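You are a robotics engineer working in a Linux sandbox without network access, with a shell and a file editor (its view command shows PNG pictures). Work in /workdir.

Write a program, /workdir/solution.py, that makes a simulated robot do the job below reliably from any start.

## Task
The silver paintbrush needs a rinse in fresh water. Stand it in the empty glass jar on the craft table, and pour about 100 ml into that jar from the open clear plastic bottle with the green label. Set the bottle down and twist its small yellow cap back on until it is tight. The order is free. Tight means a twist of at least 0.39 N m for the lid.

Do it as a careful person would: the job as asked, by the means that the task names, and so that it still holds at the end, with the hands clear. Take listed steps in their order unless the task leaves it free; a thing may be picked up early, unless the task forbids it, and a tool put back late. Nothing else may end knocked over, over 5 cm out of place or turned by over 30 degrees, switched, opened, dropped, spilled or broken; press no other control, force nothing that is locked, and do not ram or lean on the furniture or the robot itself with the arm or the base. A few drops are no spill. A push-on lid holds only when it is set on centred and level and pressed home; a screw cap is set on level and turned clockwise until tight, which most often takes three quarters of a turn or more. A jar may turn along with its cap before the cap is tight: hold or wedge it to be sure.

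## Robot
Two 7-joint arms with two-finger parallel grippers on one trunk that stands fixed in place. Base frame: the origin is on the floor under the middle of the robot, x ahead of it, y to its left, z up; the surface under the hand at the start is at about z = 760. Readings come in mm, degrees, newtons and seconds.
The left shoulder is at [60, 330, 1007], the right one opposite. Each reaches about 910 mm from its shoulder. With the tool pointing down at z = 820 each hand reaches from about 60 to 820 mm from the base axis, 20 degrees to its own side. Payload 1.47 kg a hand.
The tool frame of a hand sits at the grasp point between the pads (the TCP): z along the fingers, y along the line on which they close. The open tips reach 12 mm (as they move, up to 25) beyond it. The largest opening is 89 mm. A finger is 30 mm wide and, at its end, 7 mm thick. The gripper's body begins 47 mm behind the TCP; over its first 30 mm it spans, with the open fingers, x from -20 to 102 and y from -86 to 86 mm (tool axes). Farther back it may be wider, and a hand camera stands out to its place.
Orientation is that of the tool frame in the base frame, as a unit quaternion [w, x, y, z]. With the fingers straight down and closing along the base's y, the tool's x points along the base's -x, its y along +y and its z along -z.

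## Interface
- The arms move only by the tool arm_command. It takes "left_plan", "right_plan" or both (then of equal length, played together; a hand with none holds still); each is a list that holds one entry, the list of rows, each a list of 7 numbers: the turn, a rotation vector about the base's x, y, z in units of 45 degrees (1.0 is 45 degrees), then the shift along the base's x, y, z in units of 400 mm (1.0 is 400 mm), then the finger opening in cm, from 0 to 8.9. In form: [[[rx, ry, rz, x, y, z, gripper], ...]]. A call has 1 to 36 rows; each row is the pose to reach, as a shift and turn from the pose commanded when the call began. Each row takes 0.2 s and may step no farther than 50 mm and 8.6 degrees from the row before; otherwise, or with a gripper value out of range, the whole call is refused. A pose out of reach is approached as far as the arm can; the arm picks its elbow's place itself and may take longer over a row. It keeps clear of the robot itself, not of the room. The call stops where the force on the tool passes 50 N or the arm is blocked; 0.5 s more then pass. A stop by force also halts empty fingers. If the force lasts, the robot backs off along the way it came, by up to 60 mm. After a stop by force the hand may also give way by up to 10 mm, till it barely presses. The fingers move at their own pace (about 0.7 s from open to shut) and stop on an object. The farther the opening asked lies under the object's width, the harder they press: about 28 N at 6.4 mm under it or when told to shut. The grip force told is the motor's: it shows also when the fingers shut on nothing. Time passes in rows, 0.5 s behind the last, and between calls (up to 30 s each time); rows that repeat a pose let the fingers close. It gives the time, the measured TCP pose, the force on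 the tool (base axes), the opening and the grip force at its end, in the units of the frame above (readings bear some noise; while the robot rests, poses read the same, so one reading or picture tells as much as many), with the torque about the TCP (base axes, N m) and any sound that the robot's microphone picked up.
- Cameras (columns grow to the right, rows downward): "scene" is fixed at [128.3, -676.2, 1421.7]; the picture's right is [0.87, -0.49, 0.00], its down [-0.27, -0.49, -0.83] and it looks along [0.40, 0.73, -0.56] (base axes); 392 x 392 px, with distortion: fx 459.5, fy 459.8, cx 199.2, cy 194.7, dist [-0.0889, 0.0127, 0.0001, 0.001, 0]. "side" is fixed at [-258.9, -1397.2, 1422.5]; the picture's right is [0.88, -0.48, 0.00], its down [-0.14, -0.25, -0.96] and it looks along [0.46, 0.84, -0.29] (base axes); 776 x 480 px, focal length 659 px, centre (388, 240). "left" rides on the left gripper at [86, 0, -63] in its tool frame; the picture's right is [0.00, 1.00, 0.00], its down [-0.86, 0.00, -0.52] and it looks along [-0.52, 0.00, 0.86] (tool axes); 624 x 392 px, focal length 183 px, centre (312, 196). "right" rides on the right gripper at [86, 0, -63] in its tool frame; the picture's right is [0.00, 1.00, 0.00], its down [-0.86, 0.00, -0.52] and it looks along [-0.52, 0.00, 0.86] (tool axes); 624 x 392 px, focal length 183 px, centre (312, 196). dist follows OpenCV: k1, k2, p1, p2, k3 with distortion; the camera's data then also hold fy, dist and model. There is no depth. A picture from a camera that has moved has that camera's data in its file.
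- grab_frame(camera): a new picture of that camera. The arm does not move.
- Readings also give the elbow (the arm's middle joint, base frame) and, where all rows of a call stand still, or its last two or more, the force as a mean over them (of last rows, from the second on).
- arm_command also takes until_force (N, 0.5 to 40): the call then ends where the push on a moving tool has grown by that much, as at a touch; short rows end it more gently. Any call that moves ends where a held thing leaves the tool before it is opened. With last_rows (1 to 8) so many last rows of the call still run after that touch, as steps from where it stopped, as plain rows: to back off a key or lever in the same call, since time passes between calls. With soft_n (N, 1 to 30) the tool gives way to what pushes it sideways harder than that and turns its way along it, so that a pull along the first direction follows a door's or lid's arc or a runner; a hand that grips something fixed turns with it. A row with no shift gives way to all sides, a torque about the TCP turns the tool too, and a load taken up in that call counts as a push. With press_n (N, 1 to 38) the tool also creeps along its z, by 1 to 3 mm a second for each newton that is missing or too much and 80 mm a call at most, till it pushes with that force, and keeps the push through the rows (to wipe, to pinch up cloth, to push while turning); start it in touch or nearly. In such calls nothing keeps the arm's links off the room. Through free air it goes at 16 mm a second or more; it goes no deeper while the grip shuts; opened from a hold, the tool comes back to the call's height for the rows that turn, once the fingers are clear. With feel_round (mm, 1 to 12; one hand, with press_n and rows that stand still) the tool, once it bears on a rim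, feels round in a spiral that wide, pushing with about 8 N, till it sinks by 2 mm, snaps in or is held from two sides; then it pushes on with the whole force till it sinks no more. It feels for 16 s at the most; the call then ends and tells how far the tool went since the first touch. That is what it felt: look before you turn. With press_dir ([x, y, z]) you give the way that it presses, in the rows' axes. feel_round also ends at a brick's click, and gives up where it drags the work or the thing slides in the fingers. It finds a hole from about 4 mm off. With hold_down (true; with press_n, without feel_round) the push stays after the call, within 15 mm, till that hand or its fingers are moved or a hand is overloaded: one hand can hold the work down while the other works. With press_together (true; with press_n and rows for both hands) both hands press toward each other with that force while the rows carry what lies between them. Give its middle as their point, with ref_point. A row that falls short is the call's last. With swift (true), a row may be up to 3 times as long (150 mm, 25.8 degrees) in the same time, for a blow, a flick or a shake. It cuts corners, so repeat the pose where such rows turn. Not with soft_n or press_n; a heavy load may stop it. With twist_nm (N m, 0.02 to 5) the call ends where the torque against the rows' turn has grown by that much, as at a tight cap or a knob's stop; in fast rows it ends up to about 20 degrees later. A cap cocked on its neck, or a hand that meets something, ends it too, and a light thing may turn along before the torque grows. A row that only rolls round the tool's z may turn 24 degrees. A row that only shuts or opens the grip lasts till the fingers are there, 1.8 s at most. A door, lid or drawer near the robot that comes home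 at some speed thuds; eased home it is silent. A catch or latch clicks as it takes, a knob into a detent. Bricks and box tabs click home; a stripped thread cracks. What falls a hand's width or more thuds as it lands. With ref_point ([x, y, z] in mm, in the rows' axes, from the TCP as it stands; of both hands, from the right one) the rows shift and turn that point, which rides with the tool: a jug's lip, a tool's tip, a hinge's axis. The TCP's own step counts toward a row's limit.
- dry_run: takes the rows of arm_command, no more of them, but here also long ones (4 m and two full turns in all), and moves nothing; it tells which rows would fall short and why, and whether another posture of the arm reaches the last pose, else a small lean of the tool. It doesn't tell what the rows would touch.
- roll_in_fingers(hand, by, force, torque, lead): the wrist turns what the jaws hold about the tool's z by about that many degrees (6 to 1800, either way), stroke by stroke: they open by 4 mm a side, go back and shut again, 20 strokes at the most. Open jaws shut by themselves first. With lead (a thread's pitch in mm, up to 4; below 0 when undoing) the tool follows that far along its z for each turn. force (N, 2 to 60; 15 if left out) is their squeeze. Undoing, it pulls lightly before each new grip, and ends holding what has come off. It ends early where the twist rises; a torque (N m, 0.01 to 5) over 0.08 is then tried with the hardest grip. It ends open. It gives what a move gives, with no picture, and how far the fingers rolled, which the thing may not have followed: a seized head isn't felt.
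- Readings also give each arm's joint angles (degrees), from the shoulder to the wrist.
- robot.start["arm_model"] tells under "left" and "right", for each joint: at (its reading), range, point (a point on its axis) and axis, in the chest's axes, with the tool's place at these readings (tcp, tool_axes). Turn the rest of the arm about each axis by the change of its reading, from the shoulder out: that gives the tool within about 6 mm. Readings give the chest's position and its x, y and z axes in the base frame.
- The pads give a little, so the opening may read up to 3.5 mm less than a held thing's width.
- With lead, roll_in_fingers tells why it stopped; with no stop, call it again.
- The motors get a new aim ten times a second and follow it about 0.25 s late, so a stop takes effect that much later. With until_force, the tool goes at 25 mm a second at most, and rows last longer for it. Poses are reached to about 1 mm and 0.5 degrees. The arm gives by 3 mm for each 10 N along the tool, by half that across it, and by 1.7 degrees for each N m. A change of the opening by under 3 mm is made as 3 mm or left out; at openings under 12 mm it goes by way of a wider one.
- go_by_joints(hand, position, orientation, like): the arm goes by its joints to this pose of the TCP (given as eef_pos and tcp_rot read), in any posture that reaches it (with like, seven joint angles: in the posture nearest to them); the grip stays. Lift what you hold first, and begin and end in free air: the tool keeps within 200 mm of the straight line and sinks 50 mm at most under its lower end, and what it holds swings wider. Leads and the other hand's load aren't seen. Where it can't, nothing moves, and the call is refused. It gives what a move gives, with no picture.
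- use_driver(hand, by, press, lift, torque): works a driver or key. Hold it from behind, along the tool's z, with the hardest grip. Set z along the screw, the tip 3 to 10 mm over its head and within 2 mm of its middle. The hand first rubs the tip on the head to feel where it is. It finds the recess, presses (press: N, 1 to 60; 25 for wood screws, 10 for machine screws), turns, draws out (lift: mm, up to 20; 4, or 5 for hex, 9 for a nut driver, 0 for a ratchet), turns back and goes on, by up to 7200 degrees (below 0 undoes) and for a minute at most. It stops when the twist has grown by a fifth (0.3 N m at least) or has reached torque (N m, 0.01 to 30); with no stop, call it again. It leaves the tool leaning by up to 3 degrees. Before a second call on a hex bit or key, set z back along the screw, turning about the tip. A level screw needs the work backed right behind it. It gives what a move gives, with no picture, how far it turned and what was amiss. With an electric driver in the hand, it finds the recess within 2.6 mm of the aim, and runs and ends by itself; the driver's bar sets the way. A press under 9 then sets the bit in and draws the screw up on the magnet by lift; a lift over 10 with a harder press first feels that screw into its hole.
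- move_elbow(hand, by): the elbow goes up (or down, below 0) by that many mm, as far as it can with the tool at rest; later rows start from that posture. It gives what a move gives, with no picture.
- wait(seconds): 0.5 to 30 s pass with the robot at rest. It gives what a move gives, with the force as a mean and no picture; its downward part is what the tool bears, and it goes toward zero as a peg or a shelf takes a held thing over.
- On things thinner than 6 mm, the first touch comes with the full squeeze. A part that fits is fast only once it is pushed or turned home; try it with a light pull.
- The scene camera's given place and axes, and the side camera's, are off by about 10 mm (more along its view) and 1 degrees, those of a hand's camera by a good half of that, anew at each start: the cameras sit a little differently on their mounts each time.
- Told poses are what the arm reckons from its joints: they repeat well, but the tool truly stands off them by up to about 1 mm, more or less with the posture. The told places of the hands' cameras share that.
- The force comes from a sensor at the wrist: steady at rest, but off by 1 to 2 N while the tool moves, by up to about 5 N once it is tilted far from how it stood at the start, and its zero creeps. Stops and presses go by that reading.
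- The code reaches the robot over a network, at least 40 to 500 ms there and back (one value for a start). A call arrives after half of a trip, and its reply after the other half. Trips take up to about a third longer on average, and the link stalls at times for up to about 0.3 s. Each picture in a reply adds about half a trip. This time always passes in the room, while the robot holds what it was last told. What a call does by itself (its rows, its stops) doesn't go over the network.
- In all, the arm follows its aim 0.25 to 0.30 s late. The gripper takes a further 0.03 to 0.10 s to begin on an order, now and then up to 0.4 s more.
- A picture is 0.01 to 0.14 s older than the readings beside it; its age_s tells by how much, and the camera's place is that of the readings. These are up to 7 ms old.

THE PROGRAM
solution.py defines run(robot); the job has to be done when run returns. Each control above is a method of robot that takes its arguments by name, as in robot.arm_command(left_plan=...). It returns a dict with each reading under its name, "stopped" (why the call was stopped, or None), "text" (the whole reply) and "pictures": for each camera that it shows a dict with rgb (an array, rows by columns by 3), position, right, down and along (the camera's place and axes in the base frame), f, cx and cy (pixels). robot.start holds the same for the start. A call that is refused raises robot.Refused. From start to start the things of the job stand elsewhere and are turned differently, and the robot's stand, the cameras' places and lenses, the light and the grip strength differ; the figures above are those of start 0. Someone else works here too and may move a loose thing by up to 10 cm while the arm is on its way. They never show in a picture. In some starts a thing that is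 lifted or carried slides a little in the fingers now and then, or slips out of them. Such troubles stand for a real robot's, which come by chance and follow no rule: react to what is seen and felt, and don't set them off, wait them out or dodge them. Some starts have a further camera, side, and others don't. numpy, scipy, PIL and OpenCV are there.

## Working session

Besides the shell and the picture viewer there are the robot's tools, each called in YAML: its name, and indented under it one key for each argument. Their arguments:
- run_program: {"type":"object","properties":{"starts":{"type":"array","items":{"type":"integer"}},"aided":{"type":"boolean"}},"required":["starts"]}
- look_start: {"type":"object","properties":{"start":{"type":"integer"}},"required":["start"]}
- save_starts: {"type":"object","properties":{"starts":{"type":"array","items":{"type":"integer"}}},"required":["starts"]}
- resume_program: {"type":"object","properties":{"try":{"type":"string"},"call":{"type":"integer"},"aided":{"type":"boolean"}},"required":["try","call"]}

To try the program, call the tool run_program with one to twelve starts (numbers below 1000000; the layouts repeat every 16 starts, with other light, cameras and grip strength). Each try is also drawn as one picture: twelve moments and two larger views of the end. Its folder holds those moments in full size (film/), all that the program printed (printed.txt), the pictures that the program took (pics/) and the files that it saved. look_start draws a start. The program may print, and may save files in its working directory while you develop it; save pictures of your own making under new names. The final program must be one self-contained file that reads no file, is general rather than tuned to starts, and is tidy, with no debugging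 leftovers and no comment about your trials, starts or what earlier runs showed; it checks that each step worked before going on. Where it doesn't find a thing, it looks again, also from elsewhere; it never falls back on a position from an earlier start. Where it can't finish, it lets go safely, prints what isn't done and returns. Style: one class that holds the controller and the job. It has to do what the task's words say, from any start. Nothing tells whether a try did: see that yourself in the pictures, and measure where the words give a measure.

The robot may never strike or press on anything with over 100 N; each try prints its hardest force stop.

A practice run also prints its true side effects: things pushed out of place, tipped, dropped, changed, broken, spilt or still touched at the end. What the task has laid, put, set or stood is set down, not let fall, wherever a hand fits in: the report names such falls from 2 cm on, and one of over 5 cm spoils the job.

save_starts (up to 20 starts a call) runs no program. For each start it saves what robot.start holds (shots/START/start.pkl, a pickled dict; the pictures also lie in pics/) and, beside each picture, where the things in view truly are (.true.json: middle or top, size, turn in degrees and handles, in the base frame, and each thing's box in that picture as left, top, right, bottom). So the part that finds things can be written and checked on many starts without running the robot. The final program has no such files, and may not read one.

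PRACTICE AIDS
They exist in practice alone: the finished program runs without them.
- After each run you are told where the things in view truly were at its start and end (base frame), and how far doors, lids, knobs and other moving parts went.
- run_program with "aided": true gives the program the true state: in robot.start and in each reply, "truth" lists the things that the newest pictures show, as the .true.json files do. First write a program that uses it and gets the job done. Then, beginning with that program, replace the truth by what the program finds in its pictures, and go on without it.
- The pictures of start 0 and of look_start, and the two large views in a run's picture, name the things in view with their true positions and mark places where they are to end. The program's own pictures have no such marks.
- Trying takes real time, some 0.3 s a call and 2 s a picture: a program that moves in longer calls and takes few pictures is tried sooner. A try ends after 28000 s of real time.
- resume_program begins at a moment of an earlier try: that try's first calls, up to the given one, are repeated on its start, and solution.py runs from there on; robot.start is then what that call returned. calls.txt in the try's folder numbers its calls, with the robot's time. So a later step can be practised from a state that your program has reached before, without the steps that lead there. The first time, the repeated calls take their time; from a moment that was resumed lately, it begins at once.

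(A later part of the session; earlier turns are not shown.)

```bash
cd /workdir/dev; ls; wc -l core.py cam.py see.py job.py; cat mk.sh; cat wrap_log.py
```

```text
a.txt
a0.txt
a1.txt
b.txt
b0.txt
b1.txt
base.py
bd
bd.py
bg.py
bias.pkl
bias.py
bias0.py
bm.py
bm2.py
bm3.py
bm4.py
br.py
br2.py
br3.py
bs.py
c.txt
cal
cam.py
cand.py
capt.py
cfit.py
cfit2.py
co.py
co2.py
colt.py
colt2.py
core.py
cpd.py
cr.py
cv.py
cv2_.py
cz.py
e.py
ev1.py
ev2.py
ev3.py
ev4.py
ev4_0.npy
ev4_1.npy
ev5.py
fa.py
fb.py
fc.py
fd.py
fing.pkl
fing.py
fing2.py
fl.py
j.txt
job.py
kin.py
lab.py
lie.py
lv.py
lv2.py
lv3.py
lv4.py
m.png
m1.png
maps.py
mk.sh
mont.py
off.py
old
rect.py
rights.png
rp.py
scenes.png
see.py
shf.py
shf2.py
show.py
sit.py
sit2.py
sit3.py
sl.py
sl2.py
sl3.py
slide.pkl
st.py
sv.py
t1.py
t2.py
t3.py
t4.py
th.py
tplan.py
tq.py
tr.py
tw.py
v1.py
wd
wd.py
wf.py
wg.py
wh.py
wi.py
wrap_aided.py
wrap_arm.py
wrap_flip.py
wrap_flow.py
wrap_log.py
wrap_mid.py
wrap_slide.py
wrap_tol.py
wu.py
wu2.py
wu3.py
wu4.py
wv.py
z1.py
  582 core.py
   60 cam.py
  268 see.py
  342 job.py
 1252 total
#!/bin/bash
cd /workdir/dev
if [ "$1" = final ]; then cat core.py cam.py see.py job.py > ../solution.py; else cat core.py cam.py see.py job.py ${1:-wrap_log.py} > ../solution.py; fi
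python -m py_compile ../solution.py && wc -l ../solution.py


import pickle, traceback, time
_f=open('out.txt','w');_p=print
def say(*a):
    _p(*a,file=_f);_f.flush()
def print(*a):
    say(*a);_p(*a)
np.set_printoptions(precision=1,suppress=True,linewidth=200)
NAMES={'rinsing jar':'jar','water bottle':'bottle','lid':'cap','round paintbrush':'brush'}
class Dev(BrushRinser):
    def __init__(s,robot):
        super().__init__(robot);s.log=[];s.T={};s.note(robot.start);s.n=0
        for c in SIDE: s.keep(c,robot.start['pictures'][c],'start',robot.start)
    def keep(s,c,pic,tag,r):
        s.log.append(dict(cam=c,tag=tag,now={k:v for k,v in s.now.items() if k not in('pictures','text','arm_model','truth')},pic=dict(pic),truth=dict(s.T),seen=r.get('truth'),at=dict(s.at)))
    def note(s,r):
        for o in r.get('truth') or []:
            if o['name'] in NAMES:
                k=NAMES[o['name']];p=s.T.get(k)
                if p is None or np.abs(np.subtract(p['centre'],o['centre'])).max()>1.5 or abs(p.get('tilt',0)-o.get('tilt',0))>1.5:
                    say('      T',k,o['centre'],'yaw',o.get('yaw'),'tilt',o.get('tilt'))
                s.T[k]=o
    def call(s,control,**a):
        try:r=super().call(control,**a)
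        except s.robot.Refused as e:
            say('REFUSED',control,e);raise
        s.n+=1
        hs=[h for h in SIDE if h+'_plan' in a or a.get('hand')==h]
        if control=='dry_run':
            if 'fall short' in r['text']:say(s.n,control,r['text'][:150])
        elif hs:
            h=hs[0];say(s.n,control[:3],h[0],r['t'],r[h+'_eef_pos'],'F',r[h+'_wrist_force'],'w',r[h+'_gripper_width'],(r['stopped'] or '')[:90],
                [x for x in r['text'].split('\n') if not x.startswith(('left','right','t:','chest','stopped','truth','head pan','stops so'))] or '')
        for x in r['text'].split('\n'):
            if 'leant' in x or 'blocked' in x:print('CONTACT',s.n,x[:100])
        s.note(r);return r
    def look(s,hand):
        r=s.call('grab_frame',camera=hand);tag=traceback.extract_stack()[-2].name+'<'+traceback.extract_stack()[-3].name
        s.keep(hand,r['pictures'][hand],tag,r);say('   LOOK',len(s.log)-1,hand,tag);return s.view(hand,r['pictures'][hand])
    def best_place(s,match,*a):
        p,f=super().best_place(match,*a);k=match.__name__[6:];t=s.T.get({'capped':'bottle'}.get(k,k))
        say('     fit',k,p[:2],np.round(f*100),'err',p[:2]-t['centre'][:2] if t else '');return p,f
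    def best_brush(s,*a):
        r=super().best_brush(*a);say('     fit brush',r[0],r[1]*100,r[2]*100);return r
    def water_added(s,*a):
        r=super().water_added(*a);say('     water',round(r,1));return r
    def follow_collar(s,*a):
        c=s.creep;super().follow_collar(*a)
        if c is not s.creep:print('creep',s.creep,s.now['t'])
    def set_down_plans(s,h):
        P=super().set_down_plans(h);w=P and P[0]['way']
        if not P or np.abs(w[0][1]-w[1][1]).max()>0.05 or np.linalg.norm(P[0]['spot']-s.at['bottle'])>1:print('set down',P and (round(P[0]['cost'],1),P[0]['spot'],round(np.degrees(Rotation.from_matrix(w[1][1]@w[0][1].T).as_rotvec()[2]))),s.unsure)
        return P
    def shows_open_side(s,*a):
        r=super().shows_open_side(*a);say('     open side',r);return r
    def dose(s,hand,watcher,pose_at):
        w=lambda:s.call('wait',seconds=8)[hand+'_wrist_force'][2]
        a=w();b=w();p=s.poured;super().dose(hand,watcher,pose_at);w();c=w();v=s.look(watcher);print('weighed',round(102*(c-b)),'drift',round(102*(b-a)),'seen',round(s.poured-p))
    def attempt(s,step):
        def logged():
            say('== STEP',step.__name__,s.now['t'])
            try:return step()
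            except (RuntimeError,LookupError,s.robot.Refused) as e:
                print('!',step.__name__,s.n,s.now['t'],str(e)[:90],[f.name for f in traceback.extract_tb(e.__traceback__)][2:]);raise
        return super().attempt(logged)
def run(robot):
    j=Dev(robot)
    try:j.run()
    except Exception:print(traceback.format_exc())
    print('poured',round(j.poured),'t',j.now['t'],'calls',j.n,'looks',len(j.log))
    pickle.dump(j.log,open('log.pkl','wb'))
```

```bash
cd /workdir/dev; cat core.py
```

```text
"""Pour 100 ml of water into the jar, cap the bottle and stand the paintbrush in the jar.

Lengths are in mm, angles in degrees unless said otherwise, and a pose is (position, axes).
"""
import re
from contextlib import suppress
from functools import partial
from itertools import islice, product

import cv2
import numpy as np
from scipy.ndimage import gaussian_filter, map_coordinates
from scipy.optimize import least_squares
from scipy.spatial.distance import cdist
from scipy.spatial.transform import Rotation

UP = np.array([0.0, 0.0, 1.0])
SIDE = {"left": 1, "right": -1}
OTHER = {"left": "right", "right": "left"}
TABLE = 760.0
OPEN = 89.0
TIP = 25.3

# The things of the job.
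DOSE = 100.0
BOTTLE_OUTLINE = ([0, 130, 187, 194, 195, 202, 203, 213], [32, 32, 13, 13, 16, 16, 13, 13])
LIP_HEIGHT, LIP_RADIUS, COLLAR_HEIGHT = 213.0, 12.0, 198.2
CAP_HEIGHT, CAP_RADIUS, SEAT = 13.0, 16.0, 6.5
JAR_HEIGHT, JAR_RADIUS, JAR_FLOOR = 100.0, 39.5, 4.3
ML_PER_MM, ML_PER_NEWTON = 5.0, 102.0
LIFT, POUR_READY, MOST_CREEP = 175.0, 56.0, 30.0
GRIP_HEIGHT, GRIP_DEPTH, DIP = 82.0, 5.0, 0.12
TIGHT = 0.5
ATTEMPTS = 15
BRUSH_LENGTH = 213.0
SOLIDS = {"bottle": [(33, 145), (25, 170), (18, 218)], "jar": [(44, 101)]}

# How well a thing must fit a picture where it is expected, how well elsewhere, and the search step.
FITS = {"jar": (0.38, 0.64, 8), "bottle": (0.35, 0.62, 3), "capped": (0.3, 0.45, 4),
        "cap": (0.22, 0.4, 6), "brush": (0.72, 0.82, None)}
LEEWAY = {"jar": 12, "bottle": 12, "cap": 12, "brush": 40}
TABLE_MIDDLE, TABLE_REACH = np.array([480.0, 0.0, TABLE]), (310, 600)
LOOKOUTS = np.array([(470, 100), (470, -100), (590, 0), (330, 260), (330, -260), (470, 360), (470, -360)])

# Balls (x, y, z, radius) that fill a hand and the bottle in it, in the tool frame.
HAND = np.array([
    [0, 36, -72, 24], [0, -36, -72, 24], [0, 0, -72, 26], [0, 22, -105, 36], [0, -22, -105, 36],
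    [0, 0, -140, 43], [0, 0, -175, 45], [0, 0, -212, 48], [0, 0, -250, 50],
    [-45, 0, -115, 26], [87, 0, -64, 20], [62, 0, -100, 15]], float)
FINGER = np.array([[7, 4, 12, 9], [-7, 4, 12, 9], [0, 8, -12, 15], [0, 20, -32, 15]], float)
HELD_BOTTLE = np.array([[-53, 0, 1, 33], [-8, 0, -4, 33], [37, 0, -9, 33], [77, 0, -14, 22], [115, 0, -19, 18]])

# Balls that fill the right arm from wrist to shoulder; the left arm is its mirror image.
# Each has a joint to start from, twice a joint axis with the way along it, and a radius.
ARM = np.array([
    [5, 4, 0, 5, 10, 52], [5, 4, 0, 5, -50, 47], [5, 4, -55, 5, -50, 48], [5, 4, -110, 5, -35, 50],
    [5, 4, -165, 5, 0, 53], [5, 4, -250, 3, 0, 55], [5, 4, -260, 3, -60, 54], [3, 4, 15, 3, -85, 55],
    [3, 2, -10, 3, 0, 65], [1, 2, 205, 1, 0, 55], [1, 2, 120, 1, 40, 80]])

# Balls that fill the arms' pedestals and the mast, in the base frame.
TRUNK = np.array([[60, 330 * side, z, 75] for side in (1, -1) for z in (800, 900, 1000)]
                 + [[-100, 0, z, 50] for z in range(800, 1500, 80)], float)

# The hand camera's nominal mount, and the outline of one open finger, in the tool frame.
MOUNT = np.array([86.2, 0.0, -63.2])
MOUNT_AXES = np.array([[0, 1, 0], [-0.8563, 0, -0.5165], [-0.5165, 0, 0.8563]])
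FINGER_EDGES = np.array([
    [[-14.44, -44.4, 6.6], [-14.44, -44.4, -20.4]], [[10.3, -44.4, 10.9], [-9.7, -44.4, 10.9]],
    [[15.88, -49.3, 9.8], [15.88, -46, 9.8]], [[15.88, -51.2, -2.4], [15.88, -51.2, 7.6]],
    [[8.54, -57.71, -24.4], [8.54, -57.71, -9.4]], [[8.96, -73.3, -44.4], [8.96, -67.33, -38.4]]])


def unit(v):
    return v / np.linalg.norm(v, axis=-1, keepdims=True)


def heading(angle):
    a = np.radians(angle)
    return np.stack([np.cos(a), np.sin(a), np.zeros_like(a)], -1)


def turn(axis, angle):
    return Rotation.from_rotvec(unit(axis) * np.radians(angle)).as_matrix()


def axes(along, camera_side):
    """Tool axes with the fingers along one direction and the camera toward another."""
    z = unit(along)
    x = unit(camera_side - z * (camera_side @ z))
    return np.column_stack([x, np.cross(z, x), z])


def sample(image, uv):
    return map_coordinates(image, [uv[..., 1], uv[..., 0]], order=1, mode="nearest")


def project(view, points):
    local = (points - view["place"]) @ view["axes"].T
    return view["centre"] + view["f"] * local[..., :2] / np.maximum(local[..., 2:], 1e-3)


def strongest_rise(image, spots, normals, reach):
    """Where, within reach along each normal, the image rises most steeply, and by how much."""
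    steps = np.arange(-reach - 1, reach + 1.01, 0.25)
    profiles = sample(image, spots[:, None] + steps[:, None] * normals[:, None])
    rises, steps = profiles[:, 8:] - profiles[:, :-8], steps[4:-4]
    weights = np.maximum(rises - 0.6 * rises.max(1, keepdims=True), 0)
    weights *= np.abs(steps - steps[rises.argmax(1), None]) < 1.7
    return weights @ steps / (weights.sum(1) + 1e-9), rises.max(1)


class BrushRinser:
    def __init__(self, robot):
        self.robot = robot
        self.now = robot.start
        self.aim = {hand: self.pose(hand) for hand in SIDE}
        self.opening = {hand: self.now[hand + "_gripper_width"] for hand in SIDE}
        self.model = robot.start["arm_model"]
        self.chest = np.array(robot.start["chest position"])
        self.mount_error = {hand: np.zeros(6) for hand in SIDE}
        self.at = {}
        self.unsure = {"jar", "bottle", "cap", "brush"}
        self.brush_along, self.brush_views = None, []
        self.poured = 0.0
        self.creep = np.zeros(3)
        self.capped = False
        self.cap_flipped = False
        self.turned = 0.0
        self.exits = {}
        self.bumps, self.poor_views = [], []
        self.variety = 0.0
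        self.dice = np.random.default_rng(0)

    # ---------------------------------------------------------------- moving

    def call(self, control, **arguments):
        reply = getattr(self.robot, control)(**arguments)
        if "t" in reply:
            self.now = reply
        return reply

    def pose(self, hand):
        tool = Rotation.from_quat(self.now[hand + "_tcp_rot"], scalar_first=True).as_matrix()
        return np.array(self.now[hand + "_eef_pos"], float), tool

    def joints(self, hand):
        return np.radians(self.now[hand + "_joint angles"])

    def width(self, hand):
        return self.now[hand + "_gripper_width"]

    def rows(self, hand, poses, origin):
        return [[*Rotation.from_matrix(tool @ origin[1].T).as_rotvec(degrees=True) / 45,
                 *(place - origin[0]) / 400, self.opening[hand] / 10] for place, tool in poses]

    def move(self, hand, poses, step=45.0, swing=8.0, **stops):
        """Go through the poses in straight lines; tell whether the move ran to its end."""
        way = [self.aim[hand]]
        for place, tool in poses:
            start, start_tool = way[-1]
            spin = Rotation.from_matrix(tool @ start_tool.T).as_rotvec()
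            count = int(max(np.linalg.norm(place - start) / step,
                            np.degrees(np.linalg.norm(spin)) / swing)) + 1
            way += [(start + (place - start) * k / count,
                     Rotation.from_rotvec(spin * k / count).as_matrix() @ start_tool)
                    for k in range(1, count + 1)]
        for first in range(1, len(way), 36):
            part = way[first:first + 36]
            plan = {hand + "_plan": [self.rows(hand, part, self.aim[hand])]}
            if self.call("arm_command", **plan, **stops)["stopped"]:
                self.aim[hand] = self.pose(hand)
                return False
            arrived = np.linalg.norm(self.pose(hand)[0] - part[-1][0]) < 6
            self.aim[hand] = part[-1] if arrived else self.pose(hand)
        return True

    def go(self, hand, poses, **pace):
        """A move through free air, which has to arrive."""
        if not self.move(hand, poses, **pace):
            raise RuntimeError(f"the {hand} hand was stopped: {self.now['stopped']}")
        if np.linalg.norm(self.aim[hand][0] - poses[-1][0]) > 1:
            raise RuntimeError(f"the {hand} hand fell short")

    def descend(self, hand, pose):
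        """Go down among the things, ready to stop at a touch; later ways keep off such a spot."""
        if not self.move(hand, [pose], step=25, until_force=10):
            self.bumps.append([*self.aim[hand][0], 25])
            raise RuntimeError(f"the {hand} hand met something on its way down")

    def touch(self, hand, place, force):
        """Feel toward a place until the hand is held up twice at one spot; tell whether it was."""
        for count in range(5):
            start = self.aim[hand][0]
            if self.move(hand, [(place, self.aim[hand][1])], step=4, until_force=force):
                return False
            if count and np.linalg.norm(self.aim[hand][0] - start) < 4:
                break
        return True

    def shifted(self, hand, shift):
        return self.aim[hand][0] + shift, self.aim[hand][1]

    def grip(self, hand, opening):
        self.opening[hand] = opening
        self.move(hand, [self.aim[hand]])
        return self.width(hand)

    # ---------------------------------------------------------------- planning

    def chain(self, hand, q):
        """TCP, tool axes, joint points and joint axes for many postures (radians) at once."""
        model = self.model[hand]
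        spin = np.tile(np.eye(3), (len(q), 1, 1))
        shift = np.tile(self.chest, (len(q), 1))
        points, hinges = [], []
        for angle, point, axis in zip((q - np.radians(model["at"])).T,
                                      np.array(model["point"]), unit(np.array(model["axis"]))):
            points.append(spin @ point + shift)
            hinges.append(spin @ axis)
            spin = spin @ Rotation.from_rotvec(angle[:, None] * axis).as_matrix()
            shift = points[-1] - spin @ point
        return (spin @ model["tcp"] + shift, spin @ np.transpose(model["tool_axes"]),
                np.stack(points, 1), np.stack(hinges, 1))

    def solve(self, hand, q, places, tools, rounds, centring=0.0):
        """Postures near q that reach the poses by the least joint motion, and what is missed."""
        low, high = np.radians(self.model[hand]["range"]).T
        for _ in range(rounds):
            tcp, tool, points, hinges = self.chain(hand, q)
            spin = Rotation.from_matrix(tools @ tool.transpose(0, 2, 1)).as_rotvec()
            miss = np.concatenate([(places - tcp) / 300, spin], 1)
            rates = np.concatenate([np.cross(hinges, tcp[:, None] - points) / 300, hinges], 2)
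            pull = -centring * ((2 * q - low - high) / (high - low)) ** 5
            rest = miss - np.einsum("nji,nj->ni", rates, pull)
            gram = rates.transpose(0, 2, 1) @ rates + 1e-3 * np.eye(6)
            change = pull + (rates @ np.linalg.solve(gram, rest[..., None]))[..., 0]
            change /= np.maximum(1, np.abs(change).max(1, keepdims=True) / 0.4)
            q = np.clip(q + change, low, high)
        return q, np.abs(miss).max(1)

    def balls(self, hand, q, opening):
        """Centres and radii of balls that fill fingers, hand, forearm and upper arm."""
        tcp, tool, points, hinges = self.chain(hand, q)
        finger = FINGER + [0, opening / 2, 0, 0]
        parts = np.vstack([finger, finger * [1, -1, 1, 1], HAND])
        near = tcp[:, None] + parts[:, :3] @ tool.transpose(0, 2, 1)
        offsets = ARM[:, 2:3] * hinges[:, ARM[:, 1]] + ARM[:, 4:5] * hinges[:, ARM[:, 3]]
        arm = points[:, ARM[:, 0]] - SIDE[hand] * offsets
        return np.concatenate([near, arm], 1), np.r_[parts[:, 3], ARM[:, 5]]

    def arm_balls(self, hand, posture):
        centres, radii = self.balls(hand, posture[None], self.opening[hand])
        balls = np.column_stack([centres[0], radii])
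        if hand in self.exits and self.exits[hand]["thing"] == "bottle":
            (tcp,), (tool,), _, _ = self.chain(hand, posture[None])
            return np.r_[balls, np.c_[tcp + HELD_BOTTLE[:, :3] @ tool.T, HELD_BOTTLE[:, 3]]]
        return balls

    def clearance(self, hand, q, opening, robot_balls, things, load=None):
        """Least distance of each posture from table, far furniture, things and robot."""
        centres, radii = self.balls(hand, q, opening)
        out = np.hypot(centres[..., 0], centres[..., 1])
        height = centres[..., 2] - TABLE
        clutter = np.interp(out, [480, 540, 600, 760, 800], [5, 15, 22, 28, 65])
        gaps = [3 * (height - radii - clutter)[:, 2 * len(FINGER):],
                np.where(height + radii > 440, 780, 880) - out - radii]
        if load is not None:
            centres = np.concatenate([load[..., :3], centres], 1)
            radii = np.r_[load[0, :, 3], radii]
        for name in things:
            out = np.linalg.norm(centres[..., :2] - self.at[name][:2], axis=-1)
            for radius, top in SOLIDS[name]:
                over = np.maximum(centres[..., 2] - TABLE - top, 0)
                gaps.append(np.hypot(np.maximum(out - radius, 0), over) - radii)
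        gaps += [(cdist(centres[:, k], robot_balls[:, :3]) - robot_balls[:, 3]).min(1, keepdims=True) - radius
                 for k, radius in enumerate(radii[:-2])]
        return np.min([gap.min(1) for gap in gaps], 0)

    def plan(self, hand, options, opening, things, keep_off=()):
        """Rank the options, each a way through poses, with the posture to begin it in.

        An option may carry a load (balls in the tool frame) from its pose number "loaded" on.
        """
        current = self.joints(hand)
        low, high = np.radians(self.model[hand]["range"]).T
        robot_balls = np.vstack([TRUNK, self.arm_balls(OTHER[hand], self.joints(OTHER[hand])),
                                 *keep_off, *self.bumps])
        places = np.array([[pose[0] for pose in option["way"]] for option in options])
        tools = np.array([[pose[1] for pose in option["way"]] for option in options])
        loads = np.array([option.get("load", [[0, 0, -100, 1]]) for option in options], float)

        _, firsts, entry = np.unique(np.c_[places[:, 0], tools[:, 0].reshape(-1, 9)].round(3),
                                     axis=0, return_index=True, return_inverse=True)
        seeds = np.array([current] + [np.radians([base, 10, 0, 110, roll, 80, spin])
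                                      for base in (-40, 40) for roll in (-100, 0, 100)
                                      for spin in (-120, 0, 120)])
        goal = np.repeat(firsts, len(seeds))
        q = np.tile(seeds, (len(firsts), 1))
        q, _ = self.solve(hand, q, places[goal, 0], tools[goal, 0], 20, centring=0.25)
        q, miss = self.solve(hand, q, places[goal, 0], tools[goal, 0], 4)
        grouped = q.reshape(len(firsts), len(seeds), 7)
        alike = np.abs(grouped[:, :, None] - grouped[:, None]).max(-1) < 0.35
        alike &= (miss < 0.01).reshape(len(firsts), 1, len(seeds))
        miss[np.tril(alike, -1).any(-1).ravel()] = 1
        everything = [name for name in SOLIDS if name in self.at]
        start_gap = self.clearance(hand, current[None], self.opening[hand], robot_balls, everything)
< truncated lines 307-322 >
...laces[:, leg - 1]
            spin = Rotation.from_matrix(tools[:, leg] @ tools[:, leg - 1].transpose(0, 2, 1)).as_rotvec()
            size = np.maximum(np.linalg.norm(shift, axis=1) / 40, np.linalg.norm(spin, axis=1) / 0.17)
            count = int(size[which].max(initial=0)) + 1
            for k in range(1, count + 1):
                if not len(q):
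                    return []
                place = (places[:, leg - 1] + shift * k / count)[which]
                tool = (Rotation.from_rotvec(spin * k / count).as_matrix() @ tools[:, leg - 1])[which]
                before = q
                q, miss = self.solve(hand, q, place, tool, 3)
                load = None
                if leg > options[0].get("loaded", np.inf):
                    load = loads[which]
                    load[..., :3] = place[:, None] + load[..., :3] @ tool.transpose(0, 2, 1)
                gap = self.clearance(hand, q, opening, robot_balls, things, load)
                slack = np.degrees(np.minimum(q - low, high - q))
                slack[:, 3] = np.minimum(slack[:, 3], np.degrees(q[:, 3]) - 32)
                rate = np.abs(q - before).max(1) / np.maximum(size[which] / count, 0.1)
                worst = np.c_[np.minimum(worst[:, 0], gap), np.minimum(worst[:, 1], slack.min(1)),
                              np.maximum(worst[:, 2], rate)]
                fine = (miss < 0.01) & (gap > 1) & (slack.min(1) > 2)
                q, which, postures, worst = q[fine], which[fine], postures[fine], worst[fine]
            postures = np.concatenate([postures, q[:, None]], 1)
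        cost = (6 * np.maximum(0, 1 - worst[:, 0] / 30) ** 2 + 4 * np.maximum(0, 1 - worst[:, 1] / 25) ** 2
                + 3 * worst[:, 2] + 0.12 * np.abs(postures[:, 0] - current).sum(1)
                + self.dice.uniform(0, self.variety, len(q)))
        for spot in self.poor_views:
            cost += 2 * np.any(np.linalg.norm(places + tools @ MOUNT - spot, axis=-1) < 70, 1)[which]
        ranked = [dict(options[i], hand=hand, postures=on_the_way, cost=c + options[i].get("cost", 0))
                  for i, on_the_way, c in zip(which, postures, cost)]
        return sorted(ranked, key=lambda plan: plan["cost"])

    @staticmethod
    def least_cost(plans):
        return min([plan["cost"] for plan in plans], default=np.inf)

    def enter(self, plans):
        """Take up the first pose of the best plan that the robot agrees to; return that plan."""
        for plan in sorted(plans, key=lambda plan: plan["cost"])[:8]:
            hand, way = plan["hand"], plan["way"]
            quaternion = Rotation.from_matrix(way[0][1]).as_quat(scalar_first=True)
            try:
                self.call("go_by_joints", hand=hand, position=way[0][0].tolist(),
                          orientation=quaternion.tolist(), like=np.degrees(plan["postures"][0]).tolist())
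            except self.robot.Refused:
                continue
            self.aim[hand] = way[0]
            if self.now["stopped"]:
                self.aim[hand] = self.pose(hand)
                raise RuntimeError(f"the {hand} hand was stopped: {self.now['stopped']}")
            trial = {hand + "_plan": [self.rows(hand, way[1:], way[0])]}
            if "fall short" not in self.call("dry_run", **trial)["text"]:
                return plan
        raise RuntimeError("no clear way was found")

    def park_pose(self, hand):
        side = SIDE[hand]
        return np.array([310.0, 420.0 * side, 1150.0]), axes(-UP - 0.45 * heading(90 * side), heading(180))

    def park(self, hand):
        pose = self.park_pose(hand)
        if np.linalg.norm(self.aim[hand][0] - pose[0]) > 5:
            with suppress(RuntimeError):
                self.enter(self.plan(hand, [{"way": [pose, pose]}], self.opening[hand], []))

    # ---------------------------------------------------------------- ways

    def bottle_way(self, angle, stations=((85, 250), (62, 115))):
        """From stations (behind, above) to a grip round the bottle, with the fingers nearly level."""
        ahead = heading(angle)
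        tool = axes(ahead - DIP * UP, UP)
        hold = self.at["bottle"] + GRIP_HEIGHT * UP + GRIP_DEPTH * ahead
        return [(hold - behind * ahead + above * UP, tool) for behind, above in (*stations, (0, 0))]

    def pour_pose(self, angle, tilt):
        """The pose that tips the bottle forward with its lip low over the jar's middle."""
        ahead = heading(angle)
        back = np.interp(tilt, [0, 45, 85], [60, 2, 6])
        heights = np.arange(LIP_HEIGHT + 1)
        along, across = heights - LIP_HEIGHT, np.interp(heights, *BOTTLE_OUTLINE) - LIP_RADIUS
        sin, cos = np.sin(np.radians(tilt)), np.cos(np.radians(tilt))
        over_table = np.interp(tilt, [25, POUR_READY], [85, 55])
        over_jar = np.interp(tilt, [0, 15, 40, 70], [LIFT, 140, 130, 114])
        floor = np.interp(along * sin + across * cos - back, [-100, -52], [over_table, over_jar])
        lip = self.at["jar"] - back * ahead + np.max(floor - along * cos + across * sin) * UP
        tip = turn(np.cross(UP, ahead), tilt)
        reach = (LIP_HEIGHT - GRIP_HEIGHT) * UP + (LIP_RADIUS - GRIP_DEPTH) * ahead
        tool = tip @ axes(ahead - DIP * UP, UP)
        return lip - tip @ reach - np.minimum(tool @ self.creep, [np.inf, np.inf, 0]), tool

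    def pour_plans(self):
        options = []
        pours = {angle: [self.pour_pose(angle, tilt) for tilt in (0, 25, 50, 75, 100)]
                 for angle in range(0, 360, 15)}
        for angle in range(0, 360, 15):
            way = self.bottle_way(angle)
            hold, tool = way[-1]
            for swing in range(-150, 151, 15):
                options.append({
                    "way": way + [(hold + LIFT * UP, tool)] + pours[(angle + swing) % 360],
                    "approach": partial(self.bottle_way, angle), "load": HELD_BOTTLE[:-1], "loaded": 2,
                    "angle": angle + swing, "cost": abs(swing) / 150})
        plans = [plan for hand in SIDE for plan in self.plan(hand, options, OPEN, ["jar"])]
        return self.watchable(plans, ["jar"])

    def set_down_plans(self, hand):
        """Ways to stand the lifted bottle at or beside its place, clear of the jar, and to leave it."""
        ahead, away = self.aim[hand][1][:, 2], unit(self.at["bottle"] - self.at["jar"])
        options = []
        for swing, shift in product(range(-75, 76, 15), (0, 25, 45, 80)):
            way = self.bottle_way(np.degrees(np.arctan2(ahead[1], ahead[0])) + swing)
            way = [(place + shift * away, tool) for place, tool in way[::-1]]
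            options.append({"way": [self.aim[hand], (way[0][0] + LIFT * UP, way[0][1]), *way],
                            "load": HELD_BOTTLE, "loaded": 0, "spot": self.at["bottle"] + shift * away,
                            "cost": abs(swing) / 10 + shift / 5})
        return [plan for plan in self.plan(hand, options, OPEN, ["jar"])
                if np.abs(plan["postures"][0] - self.joints(hand)).max() < 0.35]

    @staticmethod
    def view_way(target, azimuth, elevation, distance, roll):
        """Down to a pose that aims the hand's camera at the target."""
        along = -unit(heading(azimuth) + np.tan(np.radians(elevation)) * UP)
        tool = turn(along, roll) @ axes(along, UP) @ axes(MOUNT_AXES[2], -MOUNT_AXES[1]).T
        place = target - distance * along - tool @ MOUNT
        return [(np.r_[place[:2], max(place[2], TABLE + 290)], tool), (place, tool)]

    def watch_plans(self, work, things):
        """Ways for the free hand to a view of the jar from the side, clear of the working arm."""
        jar, ahead = self.at["jar"], heading(work["angle"])
        keep_off = [self.arm_balls(work["hand"], posture) for posture in work["postures"][-5:]]
        keep_off += [[*jar - 115 * ahead + 130 * UP, 75], [*jar - 45 * ahead + 150 * UP, 50]]
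        options = [{"way": self.view_way(jar + 35 * UP, work["angle"] + aside, elevation, distance, roll),
                    "cost": distance / 50 + elevation / 10}
                   for aside, elevation, distance, roll
                   in product(range(-125, 126, 25), (28, 42, 56), (190, 260, 350, 450), (0, 75, -75, 180))
                   if aside]
        return self.plan(OTHER[work["hand"]], options, OPEN, things, keep_off)

    def watchable(self, plans, things):
        """The best few of the plans at the jar that the other hand can watch, with that cost added."""
        kinds = {}
        for plan in sorted(plans, key=lambda plan: plan["cost"]):
            kinds.setdefault((plan["hand"], plan["angle"] % 360), plan)
        rated = (dict(plan, cost=plan["cost"] + self.least_cost(self.watch_plans(plan, things)))
                 for plan in list(kinds.values())[:12])
        return list(islice((plan for plan in rated if plan["cost"] < np.inf), 4))

    def hold_plans(self, hand, twist):
        """Ways to hold the bottle that leave room for the other hand's twist."""
        approaches = [partial(self.bottle_way, angle, ((behind, 250), (85, 45)))
                      for angle, behind in product(range(0, 360, 15), (85, 125, 170))]
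        keep_off = [self.arm_balls(twist["hand"], twist["postures"][-1])[2 * len(FINGER):]]
        options = [{"way": way(), "approach": way} for way in approaches]
        return self.plan(hand, options, OPEN, ["jar"], keep_off)

    @staticmethod
    def leaning(angle, lean):
        """Tool axes that point down, with the hand leaning toward the side of its camera."""
        side = heading(angle)
        return axes(-UP - np.tan(np.radians(lean)) * side, side)

    def cap_grip(self, underside, angle, lean):
        tool = self.leaning(angle, lean)
        rise = 1.5 + 7.5 * abs(np.sin(np.radians(2 * lean)))
        return underside + rise * UP - TIP * tool[:, 2], tool

    @staticmethod
    def from_above(hold, tool, height):
        top = np.r_[(hold - 100 * tool[:, 2])[:2], TABLE + height]
        return [(top, tool), (hold - 45 * tool[:, 2], tool), (hold, tool)]

    def cap_way(self, angle, lean):
        return self.from_above(*self.cap_grip(self.at["cap"], angle, lean), 290)

    def over_neck(self, angle, lean, rise):
        return self.cap_grip(self.at["bottle"] + (LIP_HEIGHT + rise) * UP, angle, lean)

    def cap_plans(self, goal, hands):
        """Ways to pick the cap up and to carry it to the goal, the place of its underside."""
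        options = []
        for angle, lean, swing in product(range(0, 360, 15), (0, 12, 24, -15, -30), (0, 45, -45)):
            way = self.cap_way(angle, lean)
            hold, tool = way[-1]
            over = self.cap_grip(goal, angle + swing, lean)
            clear = np.r_[(hold - 25 * tool[:, 2])[:2], over[0][2]]
            options.append({
                "way": way + [(clear, tool), over], "approach": partial(self.cap_way, angle, lean),
                "angle": angle + swing, "lean": lean, "cost": abs(lean) / 6 + abs(swing) / 200})
        return [plan for hand in hands for plan in self.plan(hand, options, 50, list(SOLIDS))]

    def twist_way(self, angle):
        return self.from_above(*self.over_neck(angle, 0, -SEAT), 340)

    def twist_plans(self, hand):
        options = [{"way": self.twist_way(angle), "approach": partial(self.twist_way, angle)}
                   for angle in range(0, 360, 15)]
        return self.plan(hand, options, 50, ["jar"])

    def quarter_turn(self, angle, upright):
        """Poses that take the cap by a corner of the pads, tip it by 90 degrees and put it back."""
        pinch = np.array([0, 0, TIP - 4] if upright else [-11, 0, TIP - 3])
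        heights = (CAP_RADIUS, 12) if upright else (CAP_HEIGHT / 2, CAP_RADIUS + 3)
        poses = []
        for lean, height in ((-56, heights[0]), (-50, 32), (-11, 32), (28, 32), (34, heights[1])):
            tool = self.leaning(angle, lean)
            poses.append((self.at["cap"] + height * UP - tool @ pinch, tool))
        return poses

    def flip_way(self, angle):
        return self.from_above(*self.quarter_turn(angle, False)[0], 270)

    def flip_plans(self):
        options = []
        for angle in range(0, 360, 15):
            way = self.flip_way(angle) + self.quarter_turn(angle, False)[1:]
            options.append({"way": way + self.from_above(*way[-1], 290)[1::-1], "angle": angle,
                            "approach": partial(self.flip_way, angle)})
        return [plan for hand in SIDE for plan in self.plan(hand, options, 50, list(SOLIDS))]

    def brush_way(self, lean, roll, side, rise, pull):
        """Down to a pinch of the brush's handle, clear of the lamp above it."""
        end, along = self.at["brush"], self.brush_along
        level = unit(along * [1, 1, 0])
        tool = turn(level, roll) @ axes(-UP + np.tan(np.radians(lean)) * level, -side * level)
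        spot = end + 55 * along
        sink = 15 * abs(tool[2, 0]) + 22 * abs(tool[2, 1])
        tips = max(spot[2] - 9, TABLE + 1.5 + sink)
        hold = spot + tool[:, 2] * ((tips - spot[2]) / tool[2, 2] - TIP)
        top = np.r_[(hold + pull)[:2], TABLE + 310]
        return [(place, tool) for place in (top, hold + rise * UP, hold + 70 * UP, hold)]

    def brush_in(self, pose):
        """The tip and the direction of the lying brush in the frame of a pose."""
        end, along = self.at["brush"], self.brush_along
        return pose[1].T @ (end + BRUSH_LENGTH * along - pose[0]), pose[1].T @ along

    def stand_way(self, tip, along, angle):
        """Into the jar and away, with a brush whose tip and direction are given in the tool frame."""
        out = -heading(angle)
        poses = []
        for lean, across, height in ((20, -10, 245), (20, -10, 120), (24, -22, 35), (31, -31, -8)):
            down = -np.sin(np.radians(lean)) * out - np.cos(np.radians(lean)) * UP
            tool = axes(down, out) @ axes(along, np.array([0.0, 0.0, 1.0])).T
            poses.append((self.at["jar"] + across * out + height * UP - tool @ tip, tool))
        place, tool = poses[-1]
        return poses + [(place - 45 * tool[:, 2], tool), (place - 60 * tool[:, 2] + 190 * UP, tool)]

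    def brush_plans(self, hand):
        inward = unit((np.array([60, 330 * SIDE[hand], 0]) - self.at["brush"]) * [1, 1, 0])
        options = []
        for lean, roll, side, (rise, pull) in product(
                (0, 15, 30, -15), (0, 12, -12), (1, -1), ((240, 60), (200, 120), (130, 190))):
            approach = partial(self.brush_way, lean, roll, side, rise, pull * inward)
            way = approach()
            tip, along = self.brush_in(way[-1])
            load = [[*tip - along * k, 6] for k in range(0, 220, 35)]
            options += [{"way": way + way[1::-1] + self.stand_way(tip, along, angle), "approach": approach,
                         "load": load, "loaded": 3, "angle": angle, "cost": abs(lean) / 30 + abs(roll) / 8}
                        for angle in range(0, 360, 20)]
        return self.plan(hand, options, 30, ["bottle"])
```

```bash
cd /workdir/dev; cat job.py
```

```text
    # ---------------------------------------------------------------- handling

    def note_exit(self, hand, opening, out=None, thing=None):
        """Remember how a hand gets clear: it opens, then takes a way out or just backs off and up."""
        self.exits.pop(hand, None)
        self.exits[hand] = {"opening": opening, "out": out, "thing": thing, "carried": []}

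    def put_back(self, hand, way):
        """Take what a hand carries back by the way it came, and lower it until it stands."""
        hold, *onward = way["carried"]
        self.move(hand, onward[::-1], step=25, swing=5)
        if way["thing"] == "bottle" and onward:
            with suppress(LookupError, RuntimeError):
                self.find("jar")
            for plan in self.set_down_plans(hand)[:1]:
                _, above, hold, *way["out"] = plan["way"]
                self.move(hand, [above], step=25, swing=5)
                self.at["bottle"] = plan["spot"]
        self.touch(hand, hold[0] - 10 * UP, 4)

    def withdraw(self, hand):
        """Put back what the hand still carries, let go, glance back and park."""
        way = self.exits[hand]
        if way["carried"]:
            self.put_back(hand, way)
        del self.exits[hand]
        self.grip(hand, way["opening"])
        height = max(290, self.aim[hand][0][2] - TABLE + 100)
        self.move(hand, way["out"] or self.from_above(*self.aim[hand], height)[1::-1], step=20)
        if way["carried"] or way["thing"] in self.unsure:
            self.locate(way["thing"], [self.look(hand)], True)
        self.park(hand)
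        self.grip(hand, OPEN)

    def withdraw_all(self):
        for hand in list(self.exits)[::-1]:
            self.withdraw(hand)
        for hand in SIDE:
            self.park(hand)

    def take(self, name, plans, opening, widths, eye=None):
        """Grip a thing, looking at it twice on the way there; return the plan that was followed."""
        plan = self.enter(plans)
        hand = plan["hand"]
        way = [self.aim[hand]]
        self.note_exit(hand, opening, way[::-1])
        self.confirm(eye or hand, name)
        self.grip(hand, opening)
        for pose in plan["approach"]()[1:-1]:
            self.descend(hand, pose)
            way.append(pose)
            self.note_exit(hand, opening, way[::-1])
        self.confirm(eye or hand, name)
        hold = plan["approach"]()[-1]
        self.move(hand, [hold], step=5, until_force=6)
        if np.linalg.norm(self.aim[hand][0] - hold[0]) > 5:
            raise RuntimeError(f"the fingers did not get round the {name}")
        if not widths[0] < self.grip(hand, 0) < widths[1]:
            raise RuntimeError(f"the fingers missed the {name}")
        return plan

    def check_hold(self, hand, name):
        if self.width(hand) < {"bottle": 20, "cap": 27, "brush": 3}[name]:
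            self.note_exit(hand, self.exits[hand]["opening"])
            self.unsure.add(name)
            raise RuntimeError(f"the {name} has slipped out")

    def carry(self, hand, name, poses, step=30):
        """Move a gripped thing, remembering the way back."""
        self.exits[hand]["thing"] = name
        for pose in poses:
            self.exits[hand]["carried"].append(self.aim[hand])
            try:
                self.go(hand, [pose], step=step, swing=6)
            finally:
                self.check_hold(hand, name)

    def watch_jar(self, work, things):
        """Bring the free hand's camera beside the jar; return that hand and its view."""
        hand = OTHER[work["hand"]]
        above, post = self.enter(self.watch_plans(work, things))["way"]
        self.note_exit(hand, OPEN, [above], "jar")
        self.confirm(hand, "jar")
        self.descend(hand, post)
        return hand, self.confirm(hand, "jar")

    # ---------------------------------------------------------------- the water

    def dose(self, hand, watcher, pose_at):
        """Tip the bottle little by little while the other hand's camera watches the level."""
        before, already = self.confirm(watcher, "jar"), self.poured
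        tilt, readings, forces = POUR_READY, [(self.now["t"], already)], []

        def gauge():
            view = self.look(watcher)
            place, fits = self.best_place(self.match_jar, [view], self.at["jar"], 12, 4)
            if fits[0] < 0.25 or np.linalg.norm(place - self.at["jar"]) > 8:
                self.unsure.add("jar")
                raise RuntimeError("the jar has moved")
            self.follow_collar(view, hand)
            forces.append(self.now[hand + "_wrist_force"][2])
            weighed = ML_PER_NEWTON * (np.mean(forces[-3:]) - np.mean(forces[:6]))
            added = self.water_added(view, before, already)
            if added or weighed > 70:
                self.poured = already + (added or weighed)
            readings.append((self.now["t"], self.poured))
            since, earlier = readings[-3:][0]
            return max(self.poured - earlier, 0) / max(self.now["t"] - since, 1)

        rate = 0
        try:
            while self.poured < 0.92 * DOSE:
                while self.poured + 1.2 * rate < DOSE - 2:
                    if tilt > 104:
                        raise LookupError("no more water comes out of the bottle")
                    flowing = self.poured > already + 10
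                    if not flowing:
                        tilt += 3 if tilt < 72 else 1.5
                    elif rate < 4:
                        tilt += 0.7 if self.poured < 0.6 * DOSE else 0.4
                    self.go(hand, [pose_at(tilt)] * (2 if flowing else 7))
                    rate = gauge()
                self.go(hand, [pose_at(tilt - 10)] * 12, swing=5)
                gauge()
                tilt, rate = tilt - 1.5, 0
        finally:
            self.move(hand, [pose_at(max(tilt - 10, POUR_READY)), pose_at(POUR_READY)], step=15, swing=5)

    def pour(self):
        if self.poured > 0.85 * DOSE:
            return
        self.find("bottle", "jar")
        self.creep = np.zeros(3)
        plan = self.take("bottle", self.pour_plans(), OPEN, (55, 65))
        hand, pose_at = plan["hand"], partial(self.pour_pose, plan["angle"])

        def bring(poses):
            self.carry(hand, "bottle", poses, step=22)
            self.check_bottle(hand)

        bring([self.shifted(hand, LIFT * UP)])
        bring([pose_at(0)])
        watcher, _ = self.watch_jar(plan, ["jar"])
        bring([pose_at(tilt) for tilt in (0, 12, 25, 37, 45, POUR_READY)])
        self.dose(hand, watcher, pose_at)

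    # ---------------------------------------------------------------- the cap

    def fetch_cap(self, goal, hands):
        """Pick the cap up and hold it with its underside at the goal."""
        plan = self.take("cap", self.cap_plans(goal, hands), 50, (28, 35))
        hand = plan["hand"]
        hold, tool = self.aim[hand]
        self.carry(hand, "cap", [(hold + 20 * UP, tool), *plan["way"][3:]], step=45)
        return plan

    def make_room_for_cap(self):
        """Move the cap to where a hand has room to tip it over."""
        here, costs = self.at["cap"], []
        spots = [np.array([x, y, TABLE]) for x in (300, 360, 420) for y in range(-240, 301, 60)]
        for spot in spots:
            self.at["cap"] = spot
            costs.append(self.least_cost(self.flip_plans()) + np.linalg.norm(spot - here) / 100)
        self.at["cap"] = here
        spot = spots[np.argmin(costs)]
        in_the_way = any(np.linalg.norm(np.cross(self.at[name] - here, unit(spot - here))) < 110
                         and 0 < (self.at[name] - here) @ (spot - here) for name in SOLIDS)
        plan = self.fetch_cap(spot + (240 if in_the_way else 30) * UP, SIDE)
        hand = plan["hand"]
        self.carry(hand, "cap", [self.cap_grip(spot + 20 * UP, plan["angle"], plan["lean"])])
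        self.touch(hand, self.aim[hand][0] - 35 * UP, 3)
        self.note_exit(hand, 50)
        self.at["cap"] = spot

    def tip_cap(self):
        """Turn the cap closed side up: a quarter turn onto its edge, a new grip and another."""
        plans = self.flip_plans()
        if self.least_cost(plans) > 4 + self.variety:
            return self.make_room_for_cap()
        plan = self.take("cap", plans, 50, (28, 35))
        hand, angle = plan["hand"], plan["angle"]
        self.note_exit(hand, 50)
        self.unsure.add("cap")
        for upright in (False, True):
            poses = self.quarter_turn(angle, upright)
            if upright:
                near, hold = self.from_above(*poses[0], 0)[1:]
                self.go(hand, [self.shifted(hand, 35 * UP)], step=10)
                self.go(hand, [(near[0] + 10 * UP, near[1])], step=15, swing=6)
                self.move(hand, [near, hold], step=4, until_force=4)
                self.grip(hand, 0)
                self.check_hold(hand, "cap")
            self.move(hand, poses[1:-1], step=15, swing=6)
            self.move(hand, poses[-1:], step=2, swing=2, until_force=3)
            self.check_hold(hand, "cap")
            self.grip(hand, 50)

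    def right_cap(self):
        """See to it that the cap lies closed side up."""
        for _ in range(4):
            self.find("cap")
            if self.capped or not self.cap_flipped:
                return
            self.tip_cap()
            self.withdraw_all()
        raise RuntimeError("the cap could not be turned over")

    def seat_cap(self, plan):
        """Set the cap on the neck. It is on once it sits well below its height on the lip."""
        hand = plan["hand"]
        self.confirm(hand, "bottle")
        place, tool = self.over_neck(plan["angle"], plan["lean"], 8)
        heights = []
        for spot in (place + 5 * heading(plan["angle"]), place):
            self.carry(hand, "cap", [(np.r_[self.aim[hand][0][:2], spot[2]], tool), (spot, tool)], step=10)
            self.move(hand, [(spot - 30 * UP, tool)], step=1.5, until_force=3)
            self.check_hold(hand, "cap")
            heights.append(self.pose(hand)[0][2])
        if heights[0] - heights[1] < 4.5:
            rows = {hand + "_plan": [self.rows(hand, [self.aim[hand]] * 3, self.aim[hand])]}
            self.call("arm_command", **rows, press_n=9, feel_round=5, press_dir=[0, 0, -1])
            self.aim[hand] = self.pose(hand)
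        if not 4.5 <= heights[0] - self.pose(hand)[0][2] < 12:
            self.exits[hand]["carried"].append((place, tool))
            raise RuntimeError("the cap did not sink onto the neck")
        self.capped = True
        self.note_exit(hand, 50)
        self.grip(hand, 50)
        self.move(hand, self.from_above(*self.aim[hand], 340)[1::-1], step=20)

    def roll_cap(self, hand, angle):
        """Screw the cap down, or up by an angle below zero; return why the turning stopped."""
        reply = self.call("roll_in_fingers", hand=hand, by=angle, force=20, torque=TIGHT,
                          lead=3 if angle > 0 else -3)
        self.aim[hand], self.opening[hand] = self.pose(hand), self.width(hand)
        self.turned += reply["fingers rolled"]
        return reply["stopped"] or ""

    def tighten(self, hand):
        plan = self.enter(self.twist_plans(hand))
        self.note_exit(hand, 50, plan["way"][:1])
        self.confirm(hand, "bottle")
        self.grip(hand, 50)
        self.descend(hand, plan["approach"]()[1])
        self.confirm(hand, "bottle")
        hold = plan["approach"]()[2]
        self.note_exit(hand, 50)
        self.move(hand, [hold], step=5, until_force=4)
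        if np.linalg.norm(self.aim[hand][0] - hold[0]) > 3:
            raise RuntimeError("the fingers did not get round the cap")
        why = self.roll_cap(hand, 720)
        slipped_at = re.search(r"about ([\d.]+) N m", why)
        twist = TIGHT if "torque asked for" in why else float(slipped_at[1]) if slipped_at else 0
        if twist < 0.85 * TIGHT or self.width(hand) < 42:
            raise RuntimeError(f"the cap did not come tight: {why}")
        if self.turned < 140:
            self.roll_cap(hand, -self.turned - 30)
            self.turned = 0.0
            raise RuntimeError("the cap jammed before it was screwed down")

    def close_bottle(self):
        self.find("bottle", "jar")
        if not self.capped:
            self.right_cap()
        twists = [plan for hand in SIDE for plan in self.twist_plans(hand)[:1]
                  if self.hold_plans(OTHER[hand], plan)]
        if self.capped:
            plan = self.enter(twists)
            self.note_exit(plan["hand"], OPEN, plan["way"][:1])
        else:
            plan = self.fetch_cap(self.at["bottle"] + (LIP_HEIGHT + 40) * UP, [twist["hand"] for twist in twists])
        hand = plan["hand"]
        twist = next(twist for twist in twists if twist["hand"] == hand)
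        self.take("bottle", self.hold_plans(OTHER[hand], twist), OPEN, (55, 65), eye=hand)
        if not self.capped:
            self.seat_cap(plan)
        self.tighten(hand)

    # ---------------------------------------------------------------- the brush

    def stand_brush(self):
        self.unsure.add("brush")
        self.find("bottle", "jar", "brush")
        plans = self.watchable(self.brush_plans("left") + self.brush_plans("right"), list(SOLIDS))
        plan = self.take("brush", plans, 30, (3, 14))
        hand = plan["hand"]
        way = partial(self.stand_way, *self.brush_in(self.aim[hand]), plan["angle"])
        self.carry(hand, "brush", self.exits[hand]["out"] + way()[:1], step=35)
        watcher, before = self.watch_jar(plan, list(SOLIDS))
        self.carry(hand, "brush", way()[1:2], step=25)
        self.confirm(watcher, "jar")
        over, inside, down, *out = way()[1:]
        self.carry(hand, "brush", [over])
        self.exits[hand]["carried"].append(over)
        self.move(hand, [inside, down], step=4, swing=2, until_force=3)
        self.check_hold(hand, "brush")
        if np.linalg.norm(self.aim[hand][0] - down[0]) > 40:
            raise RuntimeError("the brush did not go into the jar")
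        self.confirm(watcher, "jar")
        self.note_exit(hand, 30, out)
        self.withdraw(hand)
        if not self.brush_stands(self.confirm(watcher, "jar"), before):
            raise RuntimeError("the brush is not seen in the jar")

    # ---------------------------------------------------------------- the job

    def attempt(self, step):
        """Try a step again and again, by other ways each time; return what kept it from working."""
        for count in range(ATTEMPTS):
            self.variety = 0.4 * min(count, 4)
            try:
                return step()
            except LookupError as lack:
                return str(lack)
            except (RuntimeError, self.robot.Refused) as setback:
                trouble = str(setback)
            finally:
                self.withdraw_all()
        return trouble

    def run(self):
        views = []
        for hand in SIDE:
            picture = self.robot.start["pictures"][hand]
            self.calibrate(hand, picture)
            views.append(self.view(hand, picture))
        for name in ("jar", "bottle", "cap"):
            self.locate(name, views, False)
        for hand in SIDE:
            self.note_exit(hand, OPEN, [self.aim[hand]])
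        self.withdraw_all()
        for step, goal in ((self.pour, "pouring 100 ml into the jar"),
                           (self.close_bottle, "screwing the cap on"),
                           (self.stand_brush, "standing the brush in the jar")):
            trouble = self.attempt(step)
            if trouble:
                print(f"Not done: {goal} ({trouble}).")


def run(robot):
    BrushRinser(robot).run()
```

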